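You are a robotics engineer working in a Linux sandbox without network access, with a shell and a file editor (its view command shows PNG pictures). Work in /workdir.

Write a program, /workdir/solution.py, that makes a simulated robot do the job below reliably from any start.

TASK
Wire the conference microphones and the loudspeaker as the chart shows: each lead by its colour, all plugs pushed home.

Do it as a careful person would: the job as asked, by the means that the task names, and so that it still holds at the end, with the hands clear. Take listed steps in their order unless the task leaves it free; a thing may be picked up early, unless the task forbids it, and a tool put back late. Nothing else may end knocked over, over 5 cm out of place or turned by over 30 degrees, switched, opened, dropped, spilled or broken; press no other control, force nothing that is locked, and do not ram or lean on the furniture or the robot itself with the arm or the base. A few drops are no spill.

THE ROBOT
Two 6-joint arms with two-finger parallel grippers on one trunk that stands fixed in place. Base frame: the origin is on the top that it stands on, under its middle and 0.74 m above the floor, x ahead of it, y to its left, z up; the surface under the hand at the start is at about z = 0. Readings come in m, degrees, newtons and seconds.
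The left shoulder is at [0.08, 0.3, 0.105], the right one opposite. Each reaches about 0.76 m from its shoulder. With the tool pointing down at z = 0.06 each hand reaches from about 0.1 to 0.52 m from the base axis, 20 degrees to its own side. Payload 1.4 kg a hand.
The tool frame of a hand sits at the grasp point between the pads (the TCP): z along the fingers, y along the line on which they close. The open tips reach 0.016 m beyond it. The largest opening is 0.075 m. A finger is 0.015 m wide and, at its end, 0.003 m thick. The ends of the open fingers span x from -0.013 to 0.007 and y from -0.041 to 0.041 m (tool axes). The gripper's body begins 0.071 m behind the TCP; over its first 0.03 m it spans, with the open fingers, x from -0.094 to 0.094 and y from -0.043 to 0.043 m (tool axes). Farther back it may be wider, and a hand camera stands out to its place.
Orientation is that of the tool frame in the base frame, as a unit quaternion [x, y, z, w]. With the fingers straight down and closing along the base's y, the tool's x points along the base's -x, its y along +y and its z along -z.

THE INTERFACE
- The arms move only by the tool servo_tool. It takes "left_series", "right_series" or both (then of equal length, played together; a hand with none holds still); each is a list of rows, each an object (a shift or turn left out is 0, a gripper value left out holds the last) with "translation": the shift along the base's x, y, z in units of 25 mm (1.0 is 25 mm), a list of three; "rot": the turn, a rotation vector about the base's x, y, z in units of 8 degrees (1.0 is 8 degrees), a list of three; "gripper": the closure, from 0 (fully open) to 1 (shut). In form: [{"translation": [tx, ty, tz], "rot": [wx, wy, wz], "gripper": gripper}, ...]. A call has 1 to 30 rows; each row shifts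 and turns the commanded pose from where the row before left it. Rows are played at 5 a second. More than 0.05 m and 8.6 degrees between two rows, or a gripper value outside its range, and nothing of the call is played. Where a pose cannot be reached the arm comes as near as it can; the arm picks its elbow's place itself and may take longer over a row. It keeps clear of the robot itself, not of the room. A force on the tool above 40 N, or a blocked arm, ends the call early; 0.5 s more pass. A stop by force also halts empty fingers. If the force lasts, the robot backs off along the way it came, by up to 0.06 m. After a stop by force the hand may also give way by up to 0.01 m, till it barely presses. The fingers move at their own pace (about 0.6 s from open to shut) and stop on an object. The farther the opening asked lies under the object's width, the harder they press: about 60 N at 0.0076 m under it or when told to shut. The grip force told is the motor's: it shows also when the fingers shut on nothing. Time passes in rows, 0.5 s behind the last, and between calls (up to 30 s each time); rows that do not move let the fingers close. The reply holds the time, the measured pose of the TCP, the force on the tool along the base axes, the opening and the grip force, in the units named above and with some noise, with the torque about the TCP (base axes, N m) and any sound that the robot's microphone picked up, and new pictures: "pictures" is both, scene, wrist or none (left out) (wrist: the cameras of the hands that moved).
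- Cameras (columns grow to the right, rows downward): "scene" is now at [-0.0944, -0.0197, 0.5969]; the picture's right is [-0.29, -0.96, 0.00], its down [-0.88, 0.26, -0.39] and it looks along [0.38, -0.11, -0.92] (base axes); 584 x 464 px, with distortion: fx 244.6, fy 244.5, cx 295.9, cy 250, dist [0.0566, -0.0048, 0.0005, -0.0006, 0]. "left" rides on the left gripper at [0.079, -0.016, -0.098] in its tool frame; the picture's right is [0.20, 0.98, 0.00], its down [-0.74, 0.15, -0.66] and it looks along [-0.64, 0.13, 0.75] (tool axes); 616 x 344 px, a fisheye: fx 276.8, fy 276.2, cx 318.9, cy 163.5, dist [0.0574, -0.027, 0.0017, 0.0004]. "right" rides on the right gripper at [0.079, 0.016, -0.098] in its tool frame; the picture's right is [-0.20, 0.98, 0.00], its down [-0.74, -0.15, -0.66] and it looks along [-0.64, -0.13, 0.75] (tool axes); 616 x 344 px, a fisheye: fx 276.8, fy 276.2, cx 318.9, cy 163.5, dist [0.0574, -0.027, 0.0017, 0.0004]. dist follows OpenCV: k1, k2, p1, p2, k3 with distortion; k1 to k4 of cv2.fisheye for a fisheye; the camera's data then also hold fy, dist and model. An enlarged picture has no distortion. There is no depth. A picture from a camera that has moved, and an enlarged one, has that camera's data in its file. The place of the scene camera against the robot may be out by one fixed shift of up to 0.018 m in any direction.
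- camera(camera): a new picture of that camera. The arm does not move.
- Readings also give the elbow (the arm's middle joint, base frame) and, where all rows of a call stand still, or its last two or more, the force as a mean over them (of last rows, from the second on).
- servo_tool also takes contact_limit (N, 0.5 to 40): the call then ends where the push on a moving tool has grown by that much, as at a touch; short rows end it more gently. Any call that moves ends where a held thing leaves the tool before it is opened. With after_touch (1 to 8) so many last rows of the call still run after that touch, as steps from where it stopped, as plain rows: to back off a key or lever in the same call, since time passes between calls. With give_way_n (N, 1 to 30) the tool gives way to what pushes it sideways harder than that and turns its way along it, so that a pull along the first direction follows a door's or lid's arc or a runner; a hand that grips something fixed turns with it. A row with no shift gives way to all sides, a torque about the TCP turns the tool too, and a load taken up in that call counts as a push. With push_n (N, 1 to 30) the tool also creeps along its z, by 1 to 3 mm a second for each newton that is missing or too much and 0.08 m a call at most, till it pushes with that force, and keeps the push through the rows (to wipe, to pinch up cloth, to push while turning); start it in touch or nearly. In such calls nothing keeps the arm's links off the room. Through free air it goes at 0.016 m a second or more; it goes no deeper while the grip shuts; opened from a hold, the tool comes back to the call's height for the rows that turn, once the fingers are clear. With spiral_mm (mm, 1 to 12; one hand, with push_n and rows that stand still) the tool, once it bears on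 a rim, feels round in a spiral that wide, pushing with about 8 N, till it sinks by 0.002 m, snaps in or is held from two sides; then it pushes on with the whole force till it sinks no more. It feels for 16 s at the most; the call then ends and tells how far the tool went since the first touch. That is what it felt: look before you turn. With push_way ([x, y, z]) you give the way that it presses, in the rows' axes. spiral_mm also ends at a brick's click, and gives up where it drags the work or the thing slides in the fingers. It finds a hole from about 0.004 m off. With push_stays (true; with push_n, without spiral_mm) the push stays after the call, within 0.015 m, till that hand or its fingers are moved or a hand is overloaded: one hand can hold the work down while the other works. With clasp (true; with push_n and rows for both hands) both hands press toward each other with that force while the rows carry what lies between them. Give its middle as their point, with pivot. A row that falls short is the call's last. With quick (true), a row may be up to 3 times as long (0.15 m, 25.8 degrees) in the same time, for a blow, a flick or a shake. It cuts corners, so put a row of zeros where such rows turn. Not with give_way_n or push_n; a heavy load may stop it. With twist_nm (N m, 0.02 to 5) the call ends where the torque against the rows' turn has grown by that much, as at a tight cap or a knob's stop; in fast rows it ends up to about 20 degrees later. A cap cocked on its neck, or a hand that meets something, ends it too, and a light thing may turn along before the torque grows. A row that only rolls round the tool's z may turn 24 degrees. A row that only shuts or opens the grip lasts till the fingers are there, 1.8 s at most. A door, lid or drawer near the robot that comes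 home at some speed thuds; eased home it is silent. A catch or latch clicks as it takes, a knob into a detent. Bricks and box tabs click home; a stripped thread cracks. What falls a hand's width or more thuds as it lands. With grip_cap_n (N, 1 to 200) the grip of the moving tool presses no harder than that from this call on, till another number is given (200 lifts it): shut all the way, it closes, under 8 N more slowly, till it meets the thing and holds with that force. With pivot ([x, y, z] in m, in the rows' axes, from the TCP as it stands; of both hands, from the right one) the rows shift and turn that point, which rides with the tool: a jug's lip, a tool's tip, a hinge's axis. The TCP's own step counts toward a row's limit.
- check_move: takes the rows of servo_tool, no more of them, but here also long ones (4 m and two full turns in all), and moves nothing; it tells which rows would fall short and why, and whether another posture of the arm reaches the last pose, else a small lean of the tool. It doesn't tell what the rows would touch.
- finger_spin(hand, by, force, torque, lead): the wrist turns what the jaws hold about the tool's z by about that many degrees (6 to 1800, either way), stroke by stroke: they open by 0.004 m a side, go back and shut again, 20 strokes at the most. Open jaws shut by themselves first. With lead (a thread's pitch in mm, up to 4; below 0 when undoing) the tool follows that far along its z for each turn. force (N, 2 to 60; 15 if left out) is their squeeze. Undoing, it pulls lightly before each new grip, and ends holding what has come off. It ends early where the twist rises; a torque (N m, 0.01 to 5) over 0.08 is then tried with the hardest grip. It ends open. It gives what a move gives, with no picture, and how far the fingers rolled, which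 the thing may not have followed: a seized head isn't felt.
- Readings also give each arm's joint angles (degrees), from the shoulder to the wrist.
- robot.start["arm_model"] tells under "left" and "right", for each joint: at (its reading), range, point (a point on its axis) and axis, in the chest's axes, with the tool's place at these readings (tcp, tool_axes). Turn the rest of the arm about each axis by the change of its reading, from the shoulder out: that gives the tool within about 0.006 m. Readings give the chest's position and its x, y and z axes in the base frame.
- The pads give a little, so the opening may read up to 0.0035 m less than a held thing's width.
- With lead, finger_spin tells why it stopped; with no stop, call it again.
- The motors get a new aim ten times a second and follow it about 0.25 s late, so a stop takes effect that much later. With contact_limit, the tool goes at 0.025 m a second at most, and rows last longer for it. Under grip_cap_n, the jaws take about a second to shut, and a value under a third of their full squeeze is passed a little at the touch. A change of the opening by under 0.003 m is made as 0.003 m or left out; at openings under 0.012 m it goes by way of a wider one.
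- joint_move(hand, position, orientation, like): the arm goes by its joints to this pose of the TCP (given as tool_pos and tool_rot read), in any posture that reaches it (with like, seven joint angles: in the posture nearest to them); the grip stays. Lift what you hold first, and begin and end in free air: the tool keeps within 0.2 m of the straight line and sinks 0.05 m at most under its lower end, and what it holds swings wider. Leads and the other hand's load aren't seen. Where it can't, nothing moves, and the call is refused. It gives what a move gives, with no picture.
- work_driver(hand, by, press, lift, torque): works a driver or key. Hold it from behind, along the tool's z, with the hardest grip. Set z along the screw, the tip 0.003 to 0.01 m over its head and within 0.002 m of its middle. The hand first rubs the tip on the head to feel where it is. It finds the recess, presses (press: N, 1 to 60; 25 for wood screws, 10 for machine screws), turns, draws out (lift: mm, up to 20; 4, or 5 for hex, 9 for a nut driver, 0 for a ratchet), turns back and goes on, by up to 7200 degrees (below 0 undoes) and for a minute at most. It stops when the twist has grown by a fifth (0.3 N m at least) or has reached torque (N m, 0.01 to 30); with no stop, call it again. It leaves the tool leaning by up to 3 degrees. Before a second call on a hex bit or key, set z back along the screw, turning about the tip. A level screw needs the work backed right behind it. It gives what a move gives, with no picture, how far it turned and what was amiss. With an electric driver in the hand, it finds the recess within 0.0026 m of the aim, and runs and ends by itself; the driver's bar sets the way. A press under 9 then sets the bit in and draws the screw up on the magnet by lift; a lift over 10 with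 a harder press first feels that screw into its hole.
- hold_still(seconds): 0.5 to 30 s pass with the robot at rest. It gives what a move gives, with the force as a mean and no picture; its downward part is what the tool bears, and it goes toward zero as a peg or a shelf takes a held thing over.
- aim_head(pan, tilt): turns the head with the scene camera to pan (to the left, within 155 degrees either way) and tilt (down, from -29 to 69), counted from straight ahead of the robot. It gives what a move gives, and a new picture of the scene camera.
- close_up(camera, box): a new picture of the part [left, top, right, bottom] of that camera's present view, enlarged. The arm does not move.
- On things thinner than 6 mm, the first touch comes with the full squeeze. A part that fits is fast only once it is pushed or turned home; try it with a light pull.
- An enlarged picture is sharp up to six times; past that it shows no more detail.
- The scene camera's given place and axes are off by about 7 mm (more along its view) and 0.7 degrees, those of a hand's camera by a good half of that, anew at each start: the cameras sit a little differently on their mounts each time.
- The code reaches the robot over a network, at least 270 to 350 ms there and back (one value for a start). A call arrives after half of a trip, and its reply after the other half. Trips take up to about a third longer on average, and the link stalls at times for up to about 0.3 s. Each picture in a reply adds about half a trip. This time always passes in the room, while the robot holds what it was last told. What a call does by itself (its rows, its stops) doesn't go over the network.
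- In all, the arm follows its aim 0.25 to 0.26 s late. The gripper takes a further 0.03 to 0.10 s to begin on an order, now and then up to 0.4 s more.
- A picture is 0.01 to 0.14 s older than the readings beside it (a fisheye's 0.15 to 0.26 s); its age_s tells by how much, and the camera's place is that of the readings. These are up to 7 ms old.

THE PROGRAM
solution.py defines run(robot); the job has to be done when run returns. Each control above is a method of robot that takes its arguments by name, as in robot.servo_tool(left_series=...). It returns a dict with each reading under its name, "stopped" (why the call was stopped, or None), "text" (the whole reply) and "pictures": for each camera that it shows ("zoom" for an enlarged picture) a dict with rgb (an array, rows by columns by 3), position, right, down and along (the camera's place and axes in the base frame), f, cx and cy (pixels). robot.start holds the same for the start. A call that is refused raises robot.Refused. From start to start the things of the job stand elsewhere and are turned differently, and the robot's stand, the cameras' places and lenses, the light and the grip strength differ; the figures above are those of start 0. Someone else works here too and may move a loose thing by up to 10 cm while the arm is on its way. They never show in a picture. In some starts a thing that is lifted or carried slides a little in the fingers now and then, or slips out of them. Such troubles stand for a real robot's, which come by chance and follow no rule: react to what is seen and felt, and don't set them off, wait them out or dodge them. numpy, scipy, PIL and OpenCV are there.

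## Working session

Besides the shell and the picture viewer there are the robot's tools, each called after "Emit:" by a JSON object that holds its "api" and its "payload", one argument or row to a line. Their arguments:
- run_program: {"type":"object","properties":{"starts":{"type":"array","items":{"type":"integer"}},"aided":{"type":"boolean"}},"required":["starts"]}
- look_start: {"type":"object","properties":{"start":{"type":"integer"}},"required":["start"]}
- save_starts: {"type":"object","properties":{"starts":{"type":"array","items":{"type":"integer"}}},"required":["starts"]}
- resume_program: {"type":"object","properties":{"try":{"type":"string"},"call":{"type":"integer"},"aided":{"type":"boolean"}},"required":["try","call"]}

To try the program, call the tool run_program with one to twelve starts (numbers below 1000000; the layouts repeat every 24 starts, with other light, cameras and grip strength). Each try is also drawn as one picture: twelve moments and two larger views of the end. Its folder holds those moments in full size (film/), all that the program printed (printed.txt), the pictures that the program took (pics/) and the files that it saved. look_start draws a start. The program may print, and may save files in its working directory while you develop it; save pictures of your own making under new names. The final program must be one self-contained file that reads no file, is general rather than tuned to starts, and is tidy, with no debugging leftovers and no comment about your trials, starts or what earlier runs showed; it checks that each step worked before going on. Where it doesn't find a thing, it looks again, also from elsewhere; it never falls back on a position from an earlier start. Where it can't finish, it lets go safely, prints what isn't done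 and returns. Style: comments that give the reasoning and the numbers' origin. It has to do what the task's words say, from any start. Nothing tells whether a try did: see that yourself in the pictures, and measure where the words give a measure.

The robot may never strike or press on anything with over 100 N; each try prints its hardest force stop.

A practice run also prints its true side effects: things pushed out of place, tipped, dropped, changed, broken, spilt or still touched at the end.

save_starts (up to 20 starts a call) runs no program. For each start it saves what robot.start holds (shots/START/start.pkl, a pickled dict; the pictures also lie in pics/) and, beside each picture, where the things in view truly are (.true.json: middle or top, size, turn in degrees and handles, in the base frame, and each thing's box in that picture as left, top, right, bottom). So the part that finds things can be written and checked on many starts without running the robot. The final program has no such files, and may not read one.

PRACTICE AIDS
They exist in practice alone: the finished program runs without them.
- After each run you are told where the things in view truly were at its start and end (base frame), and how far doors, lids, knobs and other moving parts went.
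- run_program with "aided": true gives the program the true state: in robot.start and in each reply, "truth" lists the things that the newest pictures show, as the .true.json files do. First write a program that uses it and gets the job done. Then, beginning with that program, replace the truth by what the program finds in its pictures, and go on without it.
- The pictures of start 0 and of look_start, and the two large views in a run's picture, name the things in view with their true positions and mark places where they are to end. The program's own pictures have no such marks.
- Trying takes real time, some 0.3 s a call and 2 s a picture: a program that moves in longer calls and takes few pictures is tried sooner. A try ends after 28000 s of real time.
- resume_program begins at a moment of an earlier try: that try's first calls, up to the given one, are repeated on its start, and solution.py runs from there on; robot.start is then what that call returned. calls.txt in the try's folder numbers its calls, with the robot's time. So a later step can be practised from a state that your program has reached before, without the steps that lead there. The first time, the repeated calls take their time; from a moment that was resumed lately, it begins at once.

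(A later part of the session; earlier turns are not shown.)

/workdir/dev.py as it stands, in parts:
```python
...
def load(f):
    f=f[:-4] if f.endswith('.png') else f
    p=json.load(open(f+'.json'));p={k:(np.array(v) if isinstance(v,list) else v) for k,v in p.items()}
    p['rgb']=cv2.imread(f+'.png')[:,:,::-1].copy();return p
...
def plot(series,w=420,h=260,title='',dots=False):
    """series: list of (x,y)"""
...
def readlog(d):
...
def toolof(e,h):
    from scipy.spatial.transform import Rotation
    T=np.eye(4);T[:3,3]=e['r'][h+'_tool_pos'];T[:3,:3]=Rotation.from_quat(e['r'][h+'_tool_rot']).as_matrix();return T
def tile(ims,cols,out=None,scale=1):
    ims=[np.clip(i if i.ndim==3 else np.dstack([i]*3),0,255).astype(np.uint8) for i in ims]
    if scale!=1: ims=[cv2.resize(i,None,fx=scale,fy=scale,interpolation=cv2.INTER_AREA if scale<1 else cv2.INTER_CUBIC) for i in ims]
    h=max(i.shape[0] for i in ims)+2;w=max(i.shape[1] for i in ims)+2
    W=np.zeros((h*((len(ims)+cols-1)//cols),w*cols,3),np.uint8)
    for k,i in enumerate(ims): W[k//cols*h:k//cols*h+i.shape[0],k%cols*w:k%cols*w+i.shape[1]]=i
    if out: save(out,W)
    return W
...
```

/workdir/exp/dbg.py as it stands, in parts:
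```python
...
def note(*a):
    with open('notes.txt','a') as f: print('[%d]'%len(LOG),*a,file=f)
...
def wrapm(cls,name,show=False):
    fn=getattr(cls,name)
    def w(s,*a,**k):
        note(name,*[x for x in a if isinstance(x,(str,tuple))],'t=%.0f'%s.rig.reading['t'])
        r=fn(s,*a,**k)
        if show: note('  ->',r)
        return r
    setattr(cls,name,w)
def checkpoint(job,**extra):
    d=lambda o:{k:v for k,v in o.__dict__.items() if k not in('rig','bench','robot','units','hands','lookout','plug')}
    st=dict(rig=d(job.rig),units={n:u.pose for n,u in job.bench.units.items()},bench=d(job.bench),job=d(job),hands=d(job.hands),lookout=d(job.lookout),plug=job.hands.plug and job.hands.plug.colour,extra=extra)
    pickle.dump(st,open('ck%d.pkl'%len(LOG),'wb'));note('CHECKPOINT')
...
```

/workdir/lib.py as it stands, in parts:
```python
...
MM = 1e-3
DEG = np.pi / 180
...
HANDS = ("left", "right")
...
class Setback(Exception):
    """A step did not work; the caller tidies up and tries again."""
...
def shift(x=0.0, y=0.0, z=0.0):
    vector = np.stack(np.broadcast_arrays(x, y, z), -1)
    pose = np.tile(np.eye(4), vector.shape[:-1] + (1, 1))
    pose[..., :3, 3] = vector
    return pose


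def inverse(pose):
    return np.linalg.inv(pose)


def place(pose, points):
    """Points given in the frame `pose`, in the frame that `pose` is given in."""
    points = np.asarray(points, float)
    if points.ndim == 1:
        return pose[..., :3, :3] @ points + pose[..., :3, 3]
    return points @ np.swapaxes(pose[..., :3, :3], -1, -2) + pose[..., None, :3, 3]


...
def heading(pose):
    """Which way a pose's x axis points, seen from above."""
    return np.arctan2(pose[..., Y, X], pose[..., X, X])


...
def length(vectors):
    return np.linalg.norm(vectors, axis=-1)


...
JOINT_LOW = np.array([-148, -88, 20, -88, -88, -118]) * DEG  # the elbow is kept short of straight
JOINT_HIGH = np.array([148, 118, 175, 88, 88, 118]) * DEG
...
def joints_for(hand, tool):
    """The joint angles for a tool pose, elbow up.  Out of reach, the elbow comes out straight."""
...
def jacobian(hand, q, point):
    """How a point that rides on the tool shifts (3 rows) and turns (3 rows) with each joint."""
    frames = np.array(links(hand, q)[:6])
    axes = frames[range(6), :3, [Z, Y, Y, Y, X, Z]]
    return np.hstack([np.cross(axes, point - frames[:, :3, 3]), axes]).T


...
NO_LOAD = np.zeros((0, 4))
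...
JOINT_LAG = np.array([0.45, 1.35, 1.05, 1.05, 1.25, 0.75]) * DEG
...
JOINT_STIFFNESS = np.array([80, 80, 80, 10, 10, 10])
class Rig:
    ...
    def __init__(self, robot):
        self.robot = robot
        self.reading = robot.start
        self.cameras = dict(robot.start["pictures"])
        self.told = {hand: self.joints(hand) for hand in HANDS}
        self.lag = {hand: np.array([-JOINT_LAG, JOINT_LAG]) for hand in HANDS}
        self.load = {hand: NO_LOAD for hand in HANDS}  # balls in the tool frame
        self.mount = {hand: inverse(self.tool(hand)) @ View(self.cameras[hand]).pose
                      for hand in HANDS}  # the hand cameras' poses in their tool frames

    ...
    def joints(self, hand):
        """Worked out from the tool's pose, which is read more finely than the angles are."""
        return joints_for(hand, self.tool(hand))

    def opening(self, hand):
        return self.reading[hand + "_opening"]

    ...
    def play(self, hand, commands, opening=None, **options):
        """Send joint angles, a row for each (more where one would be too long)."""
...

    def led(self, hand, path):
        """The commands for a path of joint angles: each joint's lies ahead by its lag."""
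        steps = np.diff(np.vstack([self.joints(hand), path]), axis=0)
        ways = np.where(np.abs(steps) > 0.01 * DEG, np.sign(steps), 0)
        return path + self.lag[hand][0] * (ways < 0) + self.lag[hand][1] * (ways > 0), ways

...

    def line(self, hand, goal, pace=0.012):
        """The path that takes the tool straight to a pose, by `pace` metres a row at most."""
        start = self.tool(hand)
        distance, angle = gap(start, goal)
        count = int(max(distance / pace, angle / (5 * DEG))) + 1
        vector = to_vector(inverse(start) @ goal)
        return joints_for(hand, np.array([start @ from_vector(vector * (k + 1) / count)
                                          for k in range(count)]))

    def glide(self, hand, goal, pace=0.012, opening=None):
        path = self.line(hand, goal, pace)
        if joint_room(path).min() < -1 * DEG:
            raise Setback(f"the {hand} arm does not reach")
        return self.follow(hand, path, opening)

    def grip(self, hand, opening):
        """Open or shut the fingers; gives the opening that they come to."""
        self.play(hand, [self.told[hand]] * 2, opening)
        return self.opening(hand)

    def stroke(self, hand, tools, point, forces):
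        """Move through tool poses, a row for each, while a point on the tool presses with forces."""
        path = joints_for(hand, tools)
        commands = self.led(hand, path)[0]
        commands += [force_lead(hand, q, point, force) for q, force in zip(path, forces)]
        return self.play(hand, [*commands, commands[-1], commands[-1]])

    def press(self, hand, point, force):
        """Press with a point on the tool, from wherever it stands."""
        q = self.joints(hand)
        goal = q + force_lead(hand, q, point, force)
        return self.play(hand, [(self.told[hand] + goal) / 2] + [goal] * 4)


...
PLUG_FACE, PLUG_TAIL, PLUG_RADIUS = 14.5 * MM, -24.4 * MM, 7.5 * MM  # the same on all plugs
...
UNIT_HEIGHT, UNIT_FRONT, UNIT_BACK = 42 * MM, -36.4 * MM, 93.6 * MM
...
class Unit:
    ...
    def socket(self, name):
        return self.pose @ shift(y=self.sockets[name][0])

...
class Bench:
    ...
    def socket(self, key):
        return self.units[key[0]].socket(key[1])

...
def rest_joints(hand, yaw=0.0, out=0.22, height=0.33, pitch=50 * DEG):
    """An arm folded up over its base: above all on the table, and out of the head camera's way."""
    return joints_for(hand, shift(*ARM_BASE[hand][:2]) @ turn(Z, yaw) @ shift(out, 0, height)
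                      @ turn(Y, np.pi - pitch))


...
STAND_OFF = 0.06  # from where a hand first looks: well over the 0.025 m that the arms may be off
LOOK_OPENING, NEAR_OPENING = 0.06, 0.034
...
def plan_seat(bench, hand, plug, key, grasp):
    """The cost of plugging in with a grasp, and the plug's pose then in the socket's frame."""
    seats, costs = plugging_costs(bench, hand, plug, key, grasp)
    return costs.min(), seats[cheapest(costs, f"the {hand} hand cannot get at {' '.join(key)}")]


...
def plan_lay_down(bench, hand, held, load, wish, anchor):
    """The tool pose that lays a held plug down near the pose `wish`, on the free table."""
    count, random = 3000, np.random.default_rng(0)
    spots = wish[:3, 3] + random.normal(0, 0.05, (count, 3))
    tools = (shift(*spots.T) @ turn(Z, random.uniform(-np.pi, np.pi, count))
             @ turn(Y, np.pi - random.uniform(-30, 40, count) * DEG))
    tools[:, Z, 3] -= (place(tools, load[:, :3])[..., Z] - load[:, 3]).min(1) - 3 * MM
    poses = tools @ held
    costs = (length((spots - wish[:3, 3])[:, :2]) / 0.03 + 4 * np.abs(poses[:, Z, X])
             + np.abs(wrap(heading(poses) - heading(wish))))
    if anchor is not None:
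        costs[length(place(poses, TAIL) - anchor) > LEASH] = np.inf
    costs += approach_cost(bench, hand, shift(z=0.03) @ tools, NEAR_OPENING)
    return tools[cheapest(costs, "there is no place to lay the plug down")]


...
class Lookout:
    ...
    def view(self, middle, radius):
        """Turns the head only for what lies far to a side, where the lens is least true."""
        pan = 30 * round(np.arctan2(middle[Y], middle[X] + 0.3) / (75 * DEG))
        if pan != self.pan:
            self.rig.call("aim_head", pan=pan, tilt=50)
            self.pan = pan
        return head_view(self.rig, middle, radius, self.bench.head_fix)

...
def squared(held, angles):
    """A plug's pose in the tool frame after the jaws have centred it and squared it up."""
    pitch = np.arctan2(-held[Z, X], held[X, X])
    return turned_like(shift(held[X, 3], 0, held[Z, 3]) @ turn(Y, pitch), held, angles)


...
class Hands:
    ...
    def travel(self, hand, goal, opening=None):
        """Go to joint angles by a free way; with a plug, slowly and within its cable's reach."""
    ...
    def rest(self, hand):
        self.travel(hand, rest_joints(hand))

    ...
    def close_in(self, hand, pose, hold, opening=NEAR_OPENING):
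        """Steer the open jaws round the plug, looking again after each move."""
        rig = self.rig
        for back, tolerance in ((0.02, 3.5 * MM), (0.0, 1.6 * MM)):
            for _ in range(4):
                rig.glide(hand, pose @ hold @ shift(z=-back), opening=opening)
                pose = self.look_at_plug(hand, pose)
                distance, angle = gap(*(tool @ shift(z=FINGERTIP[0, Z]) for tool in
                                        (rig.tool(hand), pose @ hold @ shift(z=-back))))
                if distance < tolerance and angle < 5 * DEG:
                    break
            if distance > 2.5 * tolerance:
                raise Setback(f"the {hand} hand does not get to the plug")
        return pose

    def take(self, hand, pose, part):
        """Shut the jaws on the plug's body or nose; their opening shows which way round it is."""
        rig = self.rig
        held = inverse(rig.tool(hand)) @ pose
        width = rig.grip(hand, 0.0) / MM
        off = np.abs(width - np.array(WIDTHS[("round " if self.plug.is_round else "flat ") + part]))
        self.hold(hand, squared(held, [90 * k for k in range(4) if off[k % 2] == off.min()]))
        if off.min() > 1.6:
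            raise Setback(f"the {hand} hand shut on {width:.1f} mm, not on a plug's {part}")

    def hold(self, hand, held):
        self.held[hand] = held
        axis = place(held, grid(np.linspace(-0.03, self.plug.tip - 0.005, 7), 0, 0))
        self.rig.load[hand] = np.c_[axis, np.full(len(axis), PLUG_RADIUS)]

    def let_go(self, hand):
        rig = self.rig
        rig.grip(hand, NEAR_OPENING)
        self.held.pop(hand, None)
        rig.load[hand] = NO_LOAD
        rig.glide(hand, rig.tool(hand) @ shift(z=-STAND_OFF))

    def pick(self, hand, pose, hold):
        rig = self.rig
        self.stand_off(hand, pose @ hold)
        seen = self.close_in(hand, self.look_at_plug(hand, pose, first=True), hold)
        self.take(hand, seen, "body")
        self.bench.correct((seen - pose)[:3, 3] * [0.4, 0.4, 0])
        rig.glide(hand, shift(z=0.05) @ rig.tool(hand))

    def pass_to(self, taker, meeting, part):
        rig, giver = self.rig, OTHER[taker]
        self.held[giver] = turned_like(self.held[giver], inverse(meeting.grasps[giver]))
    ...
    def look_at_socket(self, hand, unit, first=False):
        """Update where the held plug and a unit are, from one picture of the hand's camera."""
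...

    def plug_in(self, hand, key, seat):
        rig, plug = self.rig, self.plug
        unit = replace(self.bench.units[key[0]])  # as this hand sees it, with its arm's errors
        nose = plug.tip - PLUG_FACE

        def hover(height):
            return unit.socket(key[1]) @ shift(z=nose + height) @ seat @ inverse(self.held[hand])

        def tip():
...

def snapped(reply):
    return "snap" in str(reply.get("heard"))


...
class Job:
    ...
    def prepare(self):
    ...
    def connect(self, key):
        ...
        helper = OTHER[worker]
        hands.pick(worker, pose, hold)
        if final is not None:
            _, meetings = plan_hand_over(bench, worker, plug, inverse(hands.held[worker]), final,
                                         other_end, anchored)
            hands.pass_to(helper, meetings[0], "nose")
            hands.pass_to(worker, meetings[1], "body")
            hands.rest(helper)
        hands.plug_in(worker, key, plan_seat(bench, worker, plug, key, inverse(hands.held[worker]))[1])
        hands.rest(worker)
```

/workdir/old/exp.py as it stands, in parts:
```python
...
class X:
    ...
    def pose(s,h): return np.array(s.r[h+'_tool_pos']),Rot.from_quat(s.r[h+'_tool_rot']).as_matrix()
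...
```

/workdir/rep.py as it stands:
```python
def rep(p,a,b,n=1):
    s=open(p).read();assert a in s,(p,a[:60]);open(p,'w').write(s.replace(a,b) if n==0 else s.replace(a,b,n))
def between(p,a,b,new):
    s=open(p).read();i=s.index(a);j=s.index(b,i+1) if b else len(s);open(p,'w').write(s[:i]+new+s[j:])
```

```bash
cd /workdir && python3 - <<'P'
import os,glob
from dev import *
for r in ('023','025'):
    d=glob.glob('runs/'+r+'*')[0];t0=os.path.getmtime(d+'/solution.py')
    L={e['n']:e for e in readlog(d) if 'r' in e}
    F=sorted(glob.glob(d+'/fit_*'),key=os.path.getmtime)[:45]
    print(r,' '.join('%s:%.0f(%.0f)'%(f.split('_')[-2],os.path.getmtime(f)-t0,L[int(f.split('_')[-2])]['r']['t']) for f in F))
for d in sorted(glob.glob('runs/01[2-9]*')):
    fs=[f for f in glob.glob(d+'/*') if os.path.getmtime(f)>1e6];print(d,'%.0f %.0f'%(os.path.getmtime(d+'/solution.py')%1e4,max(map(os.path.getmtime,fs))%1e4),open(d+'/calls.txt').read().strip().split('\n')[-1][:40])
P
nproc; uptime
```

```text
023 025:66(43) 027:70(46) 029:74(48) 031:78(51) 033:80(53) 035:84(55) 040:111(68) 042:116(71) 044:122(74) 046:126(76) 053:166(96) 055:175(99) 057:182(101) 059:189(103) 061:196(105) 067:254(123) 067:255(123) 069:268(127) 069:268(127) 071:279(130) 071:279(130) 073:288(132) 073:288(132) 075:353(152) 075:353(152) 077:364(154) 077:365(154) 079:374(157) 079:375(157) 081:385(160) 081:385(160) 083:395(162) 083:395(162) 085:404(165) 085:404(165) 087:458(182) 087:458(182)
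025 069:166(121) 069:168(121) 071:177(126) 071:177(126) 073:185(129) 073:185(129) 075:208(136) 075:208(136) 078:220(141) 078:221(141) 080:228(144) 080:229(144) 082:248(152) 082:248(152) 085:262(157) 087:271(159) 087:272(159) 089:280(162) 089:281(162) 091:303(169) 091:304(169) 094:321(175) 094:321(175) 096:332(178) 096:333(178) 098:342(180) 100:351(183) 100:351(183) 102:361(186) 102:362(186) 104:385(193) 104:386(193) 107:404(198) 109:413(201) 109:413(201) 111:437(208) 111:438(208) 114:452(213) 116:460(216) 116:460(216) 118:485(224) 118:485(224) 121:500(229) 121:500(229) 123:509(231)
runs/012_start0 8499 8592 44 72.6 s servo_tool
runs/012_start11 8499 8594 44 71.2 s servo_tool
runs/012_start15 8502 8595 44 72.7 s servo_tool
runs/012_start17 8530 8624 44 73.7 s servo_tool
runs/012_start22 8503 8597 44 69.9 s servo_tool
runs/012_start23 8524 8618 44 73.5 s servo_tool
runs/012_start3 8527 8618 44 70.2 s servo_tool
runs/012_start7 8529 8632 44 75.4 s servo_tool
runs/013_start14 8710 8746 15 21.0 s aim_head
runs/013_start22 8713 8750 15 20.3 s aim_head
runs/013_start23 8713 8751 15 21.8 s aim_head
runs/013_start8 8712 8748 15 21.2 s aim_head
runs/014_start3 9229 9307 27 40.6 s close_up
runs/015_start3 9371 9505 43 59.4 s servo_tool
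runs/016_start3 9549 9620 26 44.5 s close_up
runs/017_start3 9688 9844 54 79.5 s servo_tool
runs/018_start3 9963 274 78 123.8 s close_up
runs/019_start3 323 690 88 150.8 s close_up
2
 04:25:28 up  2:51,  0 users,  load average: 0.07, 0.06, 0.00
```

```bash
cd /workdir && python3 - <<'P'
from dev import *
np.set_printoptions(precision=2)
D=np.pi/180
for e in readlog('runs/025_start3'):
    if e['name']=='follow' and (94<=e['n']<=102 or 222<=e['n']<=245):
        print(e['n'],'want',(e['path'][-1]-e['q0'])/D,'miss',(e['path'][-1]-e['q1'])/D,'lag',e['lag'][0,1:4]/D,e['lag'][1,1:4]/D)
P
```

```text
95 want [ 0.84 -0.87  2.25 -1.8  -0.89 -0.69] miss [ 0.01 -0.19  0.36 -0.11 -0.1   0.15] lag [-1.8  -1.14 -1.79] [1.07 0.69 1.12]
97 want [-0.07 -0.18  0.32 -0.09 -0.05  0.21] miss [ 0.16  0.09  0.21  0.18 -0.08 -0.2 ] lag [-1.91 -1.14 -1.86] [1.07 0.87 1.12]
99 want [ 0.22  0.14  0.15  0.32 -0.09 -0.27] miss [-0.07 -0.04  0.2   0.16 -0.09 -0.18] lag [-1.86 -1.14 -1.75] [1.07 0.99 1.12]
101 want [-0.08  0.01  0.09  0.34 -0.1  -0.2 ] miss [-0.07 -0.    0.09 -0.22 -0.02  0.1 ] lag [-1.86 -1.14 -1.75] [1.05 1.11 1.22]
222 want [ 0.   -0.89 -2.33  3.22  0.    0.  ] miss [-0.03  0.13  0.34 -0.04 -0.04 -0.03] lag [-1.96 -0.21 -1.89] [1.06 1.89 0.21]
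224 want [-1.14  3.59 -3.22  4.15  2.19 -0.29] miss [ 0.18 -0.12  0.7  -0.3  -0.18 -0.13] lag [-1.88 -0.21 -1.89] [1.06 1.89 0.21]
226 want [ 0.08  0.04  0.5   0.02 -0.29 -0.26] miss [ 0.12 -0.18  0.76 -0.36 -0.17 -0.16] lag [-1.88 -0.21 -1.89] [0.98 1.89 0.21]
228 want [ 0.1  -0.16  0.69 -0.28 -0.21 -0.25] miss [ 0.09 -0.17  0.81 -0.32 -0.02 -0.19] lag [-1.88 -0.21 -1.89] [0.88 1.89 0.21]
230 want [ 0.12 -0.17  0.78 -0.31 -0.15 -0.23] miss [ 0.02 -0.14  0.73 -0.27  0.08 -0.09] lag [-1.99 -0.21 -1.89] [0.88 1.89 0.21]
235 want [ 0.   -0.92 -2.28  3.2   0.    0.  ] miss [ 0.19 -0.17  0.59 -0.15  0.06 -0.01] lag [-2.07 -0.21 -1.89] [0.88 1.89 0.21]
237 want [-0.27  1.32 -1.68  3.19  1.38 -1.  ] miss [ 0.2  -0.13  0.71  0.05 -0.17  0.11] lag [-2.17 -0.21 -1.89] [0.88 1.89 0.21]
239 want [ 0.15 -0.07  0.51  0.35 -0.12 -0.02] miss [ 0.01 -0.16  0.68 -0.18 -0.02  0.04] lag [-2.17 -0.21 -1.89] [0.8  1.89 0.24]
241 want [ 0.14 -0.05  0.52  0.01 -0.11 -0.04] miss [ 0.15  0.14  0.55 -0.4  -0.08 -0.04] lag [-2.27 -0.21 -1.89] [0.8  1.89 0.21]
243 want [ 0.06  0.09  0.6  -0.45 -0.01 -0.03] miss [ 0.15  0.08  0.82 -0.37 -0.02 -0.05] lag [-2.19 -0.21 -1.89] [0.8  1.89 0.21]
```

```bash
cd /workdir && cat > t16.py <<'P'
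from dev import *
from lib import *
import sys
np.set_printoptions(precision=2)
d=glob.glob('runs/'+sys.argv[1]+'*')[0];h=sys.argv[2]
R=[]
for e in readlog(d):
    if e['name']=='servo_tool' and h+'_series' in e['k']:
        T=toolof(e,h);q=joints_for(h,T);w=np.r_[e['r'].get(h+'_mean force',e['r'][h+'_force']) if 0 else e['r'][h+'_force'],e['r'][h+'_wrist_torque']]
        R.append(np.r_[e['n'],(e['told'][h]-q)/DEG,-(w@jacobian(h,q,T[:3,3]))/JOINT_STIFFNESS/DEG])
R=np.array(R)
tile([plot([(R[:,0],R[:,1+j]-R[:,7+j]),(R[:,0],np.clip(R[:,1+j],-2,2))],title='J%d'%(j+1)) for j in range(6)],3,'v/a.png')
P
python3 t16.py 025 right
```

```text
(no output)
```

View /workdir/v/a.png

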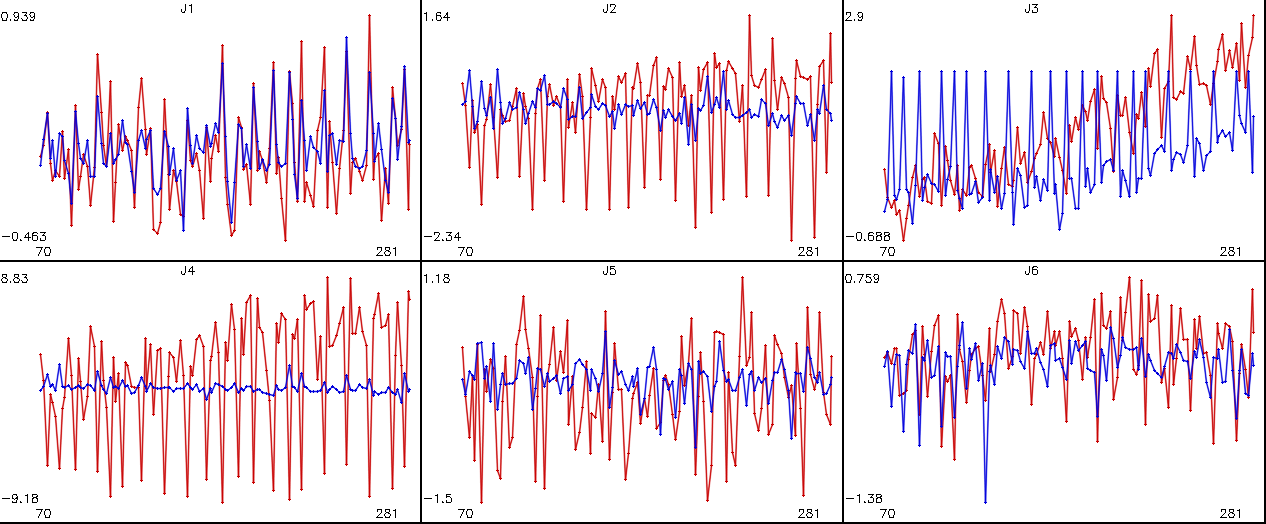

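```bash
cd /workdir && python3 - <<'P'
from rep import *
f='src/20_rig.py'
rep(f,"{hand: np.array([-JOINT_LAG, JOINT_LAG]) for hand in HANDS}","dict.fromkeys(HANDS, JOINT_LAG)")
between(f,'    def led(','    def line(','''    def ways(self, hand, path):
        """Which way (-1, 0, 1) each joint turns in each step of a path."""
        steps = np.diff(np.vstack([self.joints(hand), path]), axis=0)
        return np.where(np.abs(steps) > 0.01 * DEG, np.sign(steps), 0)

    def follow(self, hand, path, opening=None):
        """Move through free air along a path of joint angles, a row for each.

        Each joint's command leads by its lag.  At the end the lead is taken back: the joint stays
        where friction holds it, without creeping on.  What is then still missing corrects the lag,
        and the record of what the arm was told, which drifts as the rows add up.
        """
        ways = self.ways(hand, path)
        commands = path + ways * self.lag[hand]
        self.play(hand, [*commands, commands[-1], commands[-1], path[-1]], opening)
        missing = path[-1] - self.joints(hand)
        self.told[hand] = self.told[hand] - 0.4 * np.clip(missing, -2 * DEG, 2 * DEG)
        lag = self.lag[hand] + 0.4 * ways[-1] * np.clip(missing, -0.3 * DEG, 0.3 * DEG)
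        self.lag[hand] = np.clip(lag, 0.4 * JOINT_LAG, 1.6 * JOINT_LAG)

''')
rep(f,"commands = self.led(hand, path)[0]\n","commands = path + self.ways(hand, path) * self.lag[hand]\n")
rep(f,"        return self.follow(hand, path, opening)","        self.follow(hand, path, opening)")
f='src/85_hands.py'
rep(f,"(0.0, 1.6 * MM)","(0.0, 2 * MM)")
rep(f,"(0.02, 3.5 * MM)","(0.02, 4 * MM)")
between(f,'        self.hold(hand, squared(','    def hold(','''        if off.min() > 1.6:
            rig.grip(hand, NEAR_OPENING)
            raise Setback(f"the {hand} hand shut on {width:.1f} mm, not on a plug's {part}")
        self.hold(hand, squared(held, [90 * k for k in range(4) if off[k % 2] == off.min()]))

''')
between(f,'    def let_go(','    def pick(','''    def let_go(self, hand):
        rig = self.rig
        if rig.opening(hand) < NEAR_OPENING - 3 * MM:
            rig.grip(hand, NEAR_OPENING)
        self.held.pop(hand, None)
        rig.load[hand] = NO_LOAD
        path = rig.line(hand, rig.tool(hand) @ shift(z=-STAND_OFF))
        rig.follow(hand, np.clip(path, JOINT_LOW, JOINT_HIGH))

    def lay_down(self, hand, wish):
        rig = self.rig
        tool = plan_lay_down(self.bench, hand, self.held[hand], rig.load[hand], wish, self.anchor)
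        self.travel(hand, joints_for(hand, shift(z=0.03) @ tool))
        rig.glide(hand, tool, 0.005)
        self.let_go(hand)

''')
between(f,'    def plug_in(','def snapped','''    def plug_in(self, hand, key, side):
        """Put the held plug into a socket and push it home; its cable is kept to one `side`."""
        rig, plug = self.rig, self.plug
        unit = replace(self.bench.units[key[0]])  # as this hand sees it, with its arm's errors
        _, seat = plan_seat(self.bench, hand, plug, key, inverse(self.held[hand]))

        def tool_for(x, y, z):  # with the plug's tip here in the socket's frame, in mm
            return (unit.socket(key[1]) @ shift(x * MM, y * MM, z * MM + plug.tip - PLUG_FACE)
                    @ seat @ inverse(self.held[hand]))

        def look(first=False):
            self.look_at_socket(hand, unit, first)
            return place(inverse(unit.socket(key[1])) @ rig.tool(hand), self.tip(hand)) / MM

        self.travel(hand, joints_for(hand, tool_for(-40, 45 * side, 50)))
        look(first=True)
        for aside in (55, 35, -35, 0):
            rig.glide(hand, tool_for(-4, aside * side, 14), 0.008)
            rig.glide(hand, tool_for(-4, 0, 10), 0.008)
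            for _ in range(5):
                tip = look()
                if np.all(np.abs(tip - (-4, 0, 6)) < (2.5, 1.6, 6)):
                    break
                rig.glide(hand, tool_for(-4, 0, 5), 0.008)
            rows, *keys = np.array([(0, -4, tip[Z], 0), (4, -4, 0, 0), (6, -4, -1, 3),
                                    (20, 7, -2, 3), (26, 3, -8, 5)]).T
            x, z, force = (np.interp(np.arange(rows[-1]) + 1, rows, each) for each in keys)
            down = -unit.pose[:3, Z]
            reply = rig.stroke(hand, tool_for(x, 0, z), self.tip(hand), np.outer(force, down))
            if look()[Z] < -2:
                for force in (10, 15, 20, 24, 28):
                    if not snapped(reply):
                        reply = rig.press(hand, self.tip(hand), force * down)
            rig.press(hand, self.tip(hand), 0 * down)
            tip = look()
            if snapped(reply):
                self.bench.plugged[key] = plug.colour
                return self.let_go(hand)
            z = np.linspace(tip[Z], 10, 12)
            rig.stroke(hand, tool_for(0, 0, z), self.tip(hand), np.outer(-4 * (z < 0), down))
        raise Setback(f"the {plug.colour} plug does not click into {' '.join(key)}")

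    def tip(self, hand):
        return place(self.held[hand], [self.plug.tip, 0, 0])


''')
rep('src/70_plan.py',"random.uniform(-30, 40, count)","random.uniform(-38, 40, count)")
f='src/90_job.py'
between(f,'        hands.plug_in(',None,'''        side = np.sign((inverse(bench.socket(key)) @ bench.socket(other))[Y, 3])
        hands.plug_in(worker, key, -side if anchored else side)
        hands.rest(worker)

    def recover(self, key):
        """After a setback: lay down what is held, and fold the arms."""
        rig, hands = self.rig, self.hands
        hands.plug.jaws = ()
        holding = [hand for hand in hands.held if rig.opening(hand) > 2 * MM][:1]
        for hand in sorted(HANDS, key=lambda hand: hand in holding):
            if hand in holding:
                hands.lay_down(hand, self.bench.socket(key) @ shift(-0.12, 0, -UNIT_HEIGHT))
            elif np.abs(rig.joints(hand) - rest_joints(hand)).max() > 3 * DEG:
                hands.let_go(hand)
            hands.rest(hand)
''')
P
cat >> exp/dbg.py <<'P'
wrapm(Job,'recover');wrapm(Hands,'lay_down')
_lp=Lookout.loose_plugs
def _lpp(s,*a,**k):
    r=_lp(s,*a,**k);note('loose',[(p[:3,3]*1e3,round(heading(p)/DEG),round(-np.arcsin(p[2,0])/DEG)) for p in r]);return r
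Lookout.loose_plugs=_lpp
P
cat > exp/e15.py <<'P'
def run(robot):
    job=Job(robot);job.prepare()
    import json
    pos=robot.start['left_tool_pos']
    s=min(range(24),key=lambda s:length(np.array(pickle.load(open(f'/workdir/shots/{s}/start.pkl','rb'))['pictures']['scene']['position'])-robot.start['pictures']['scene']['position']))
    colour=['white','red','blue','yellow'][s%4] if s!=23 else 'red'
    for key in [k for k in job.wiring if job.wiring[k]==colour]:
        for attempt in range(2):
            try: job.connect(key);print(key,'ok');break
            except Setback as e:
                print(key,e);job.lookout.view(np.array([.35,-.08,0]),.35);job.recover(key)
            if job.rig.reading['t']>200: break
        if key not in job.bench.plugged: break
    checkpoint(job)
    job.lookout.view(job.bench.socket(key)[:3,3],.22)
P
./build.sh exp/dbg.py exp/e15.py; python3 -m pyflakes lib.py 2>&1 | head
```

```text
python3.13: No module named pyflakes
```

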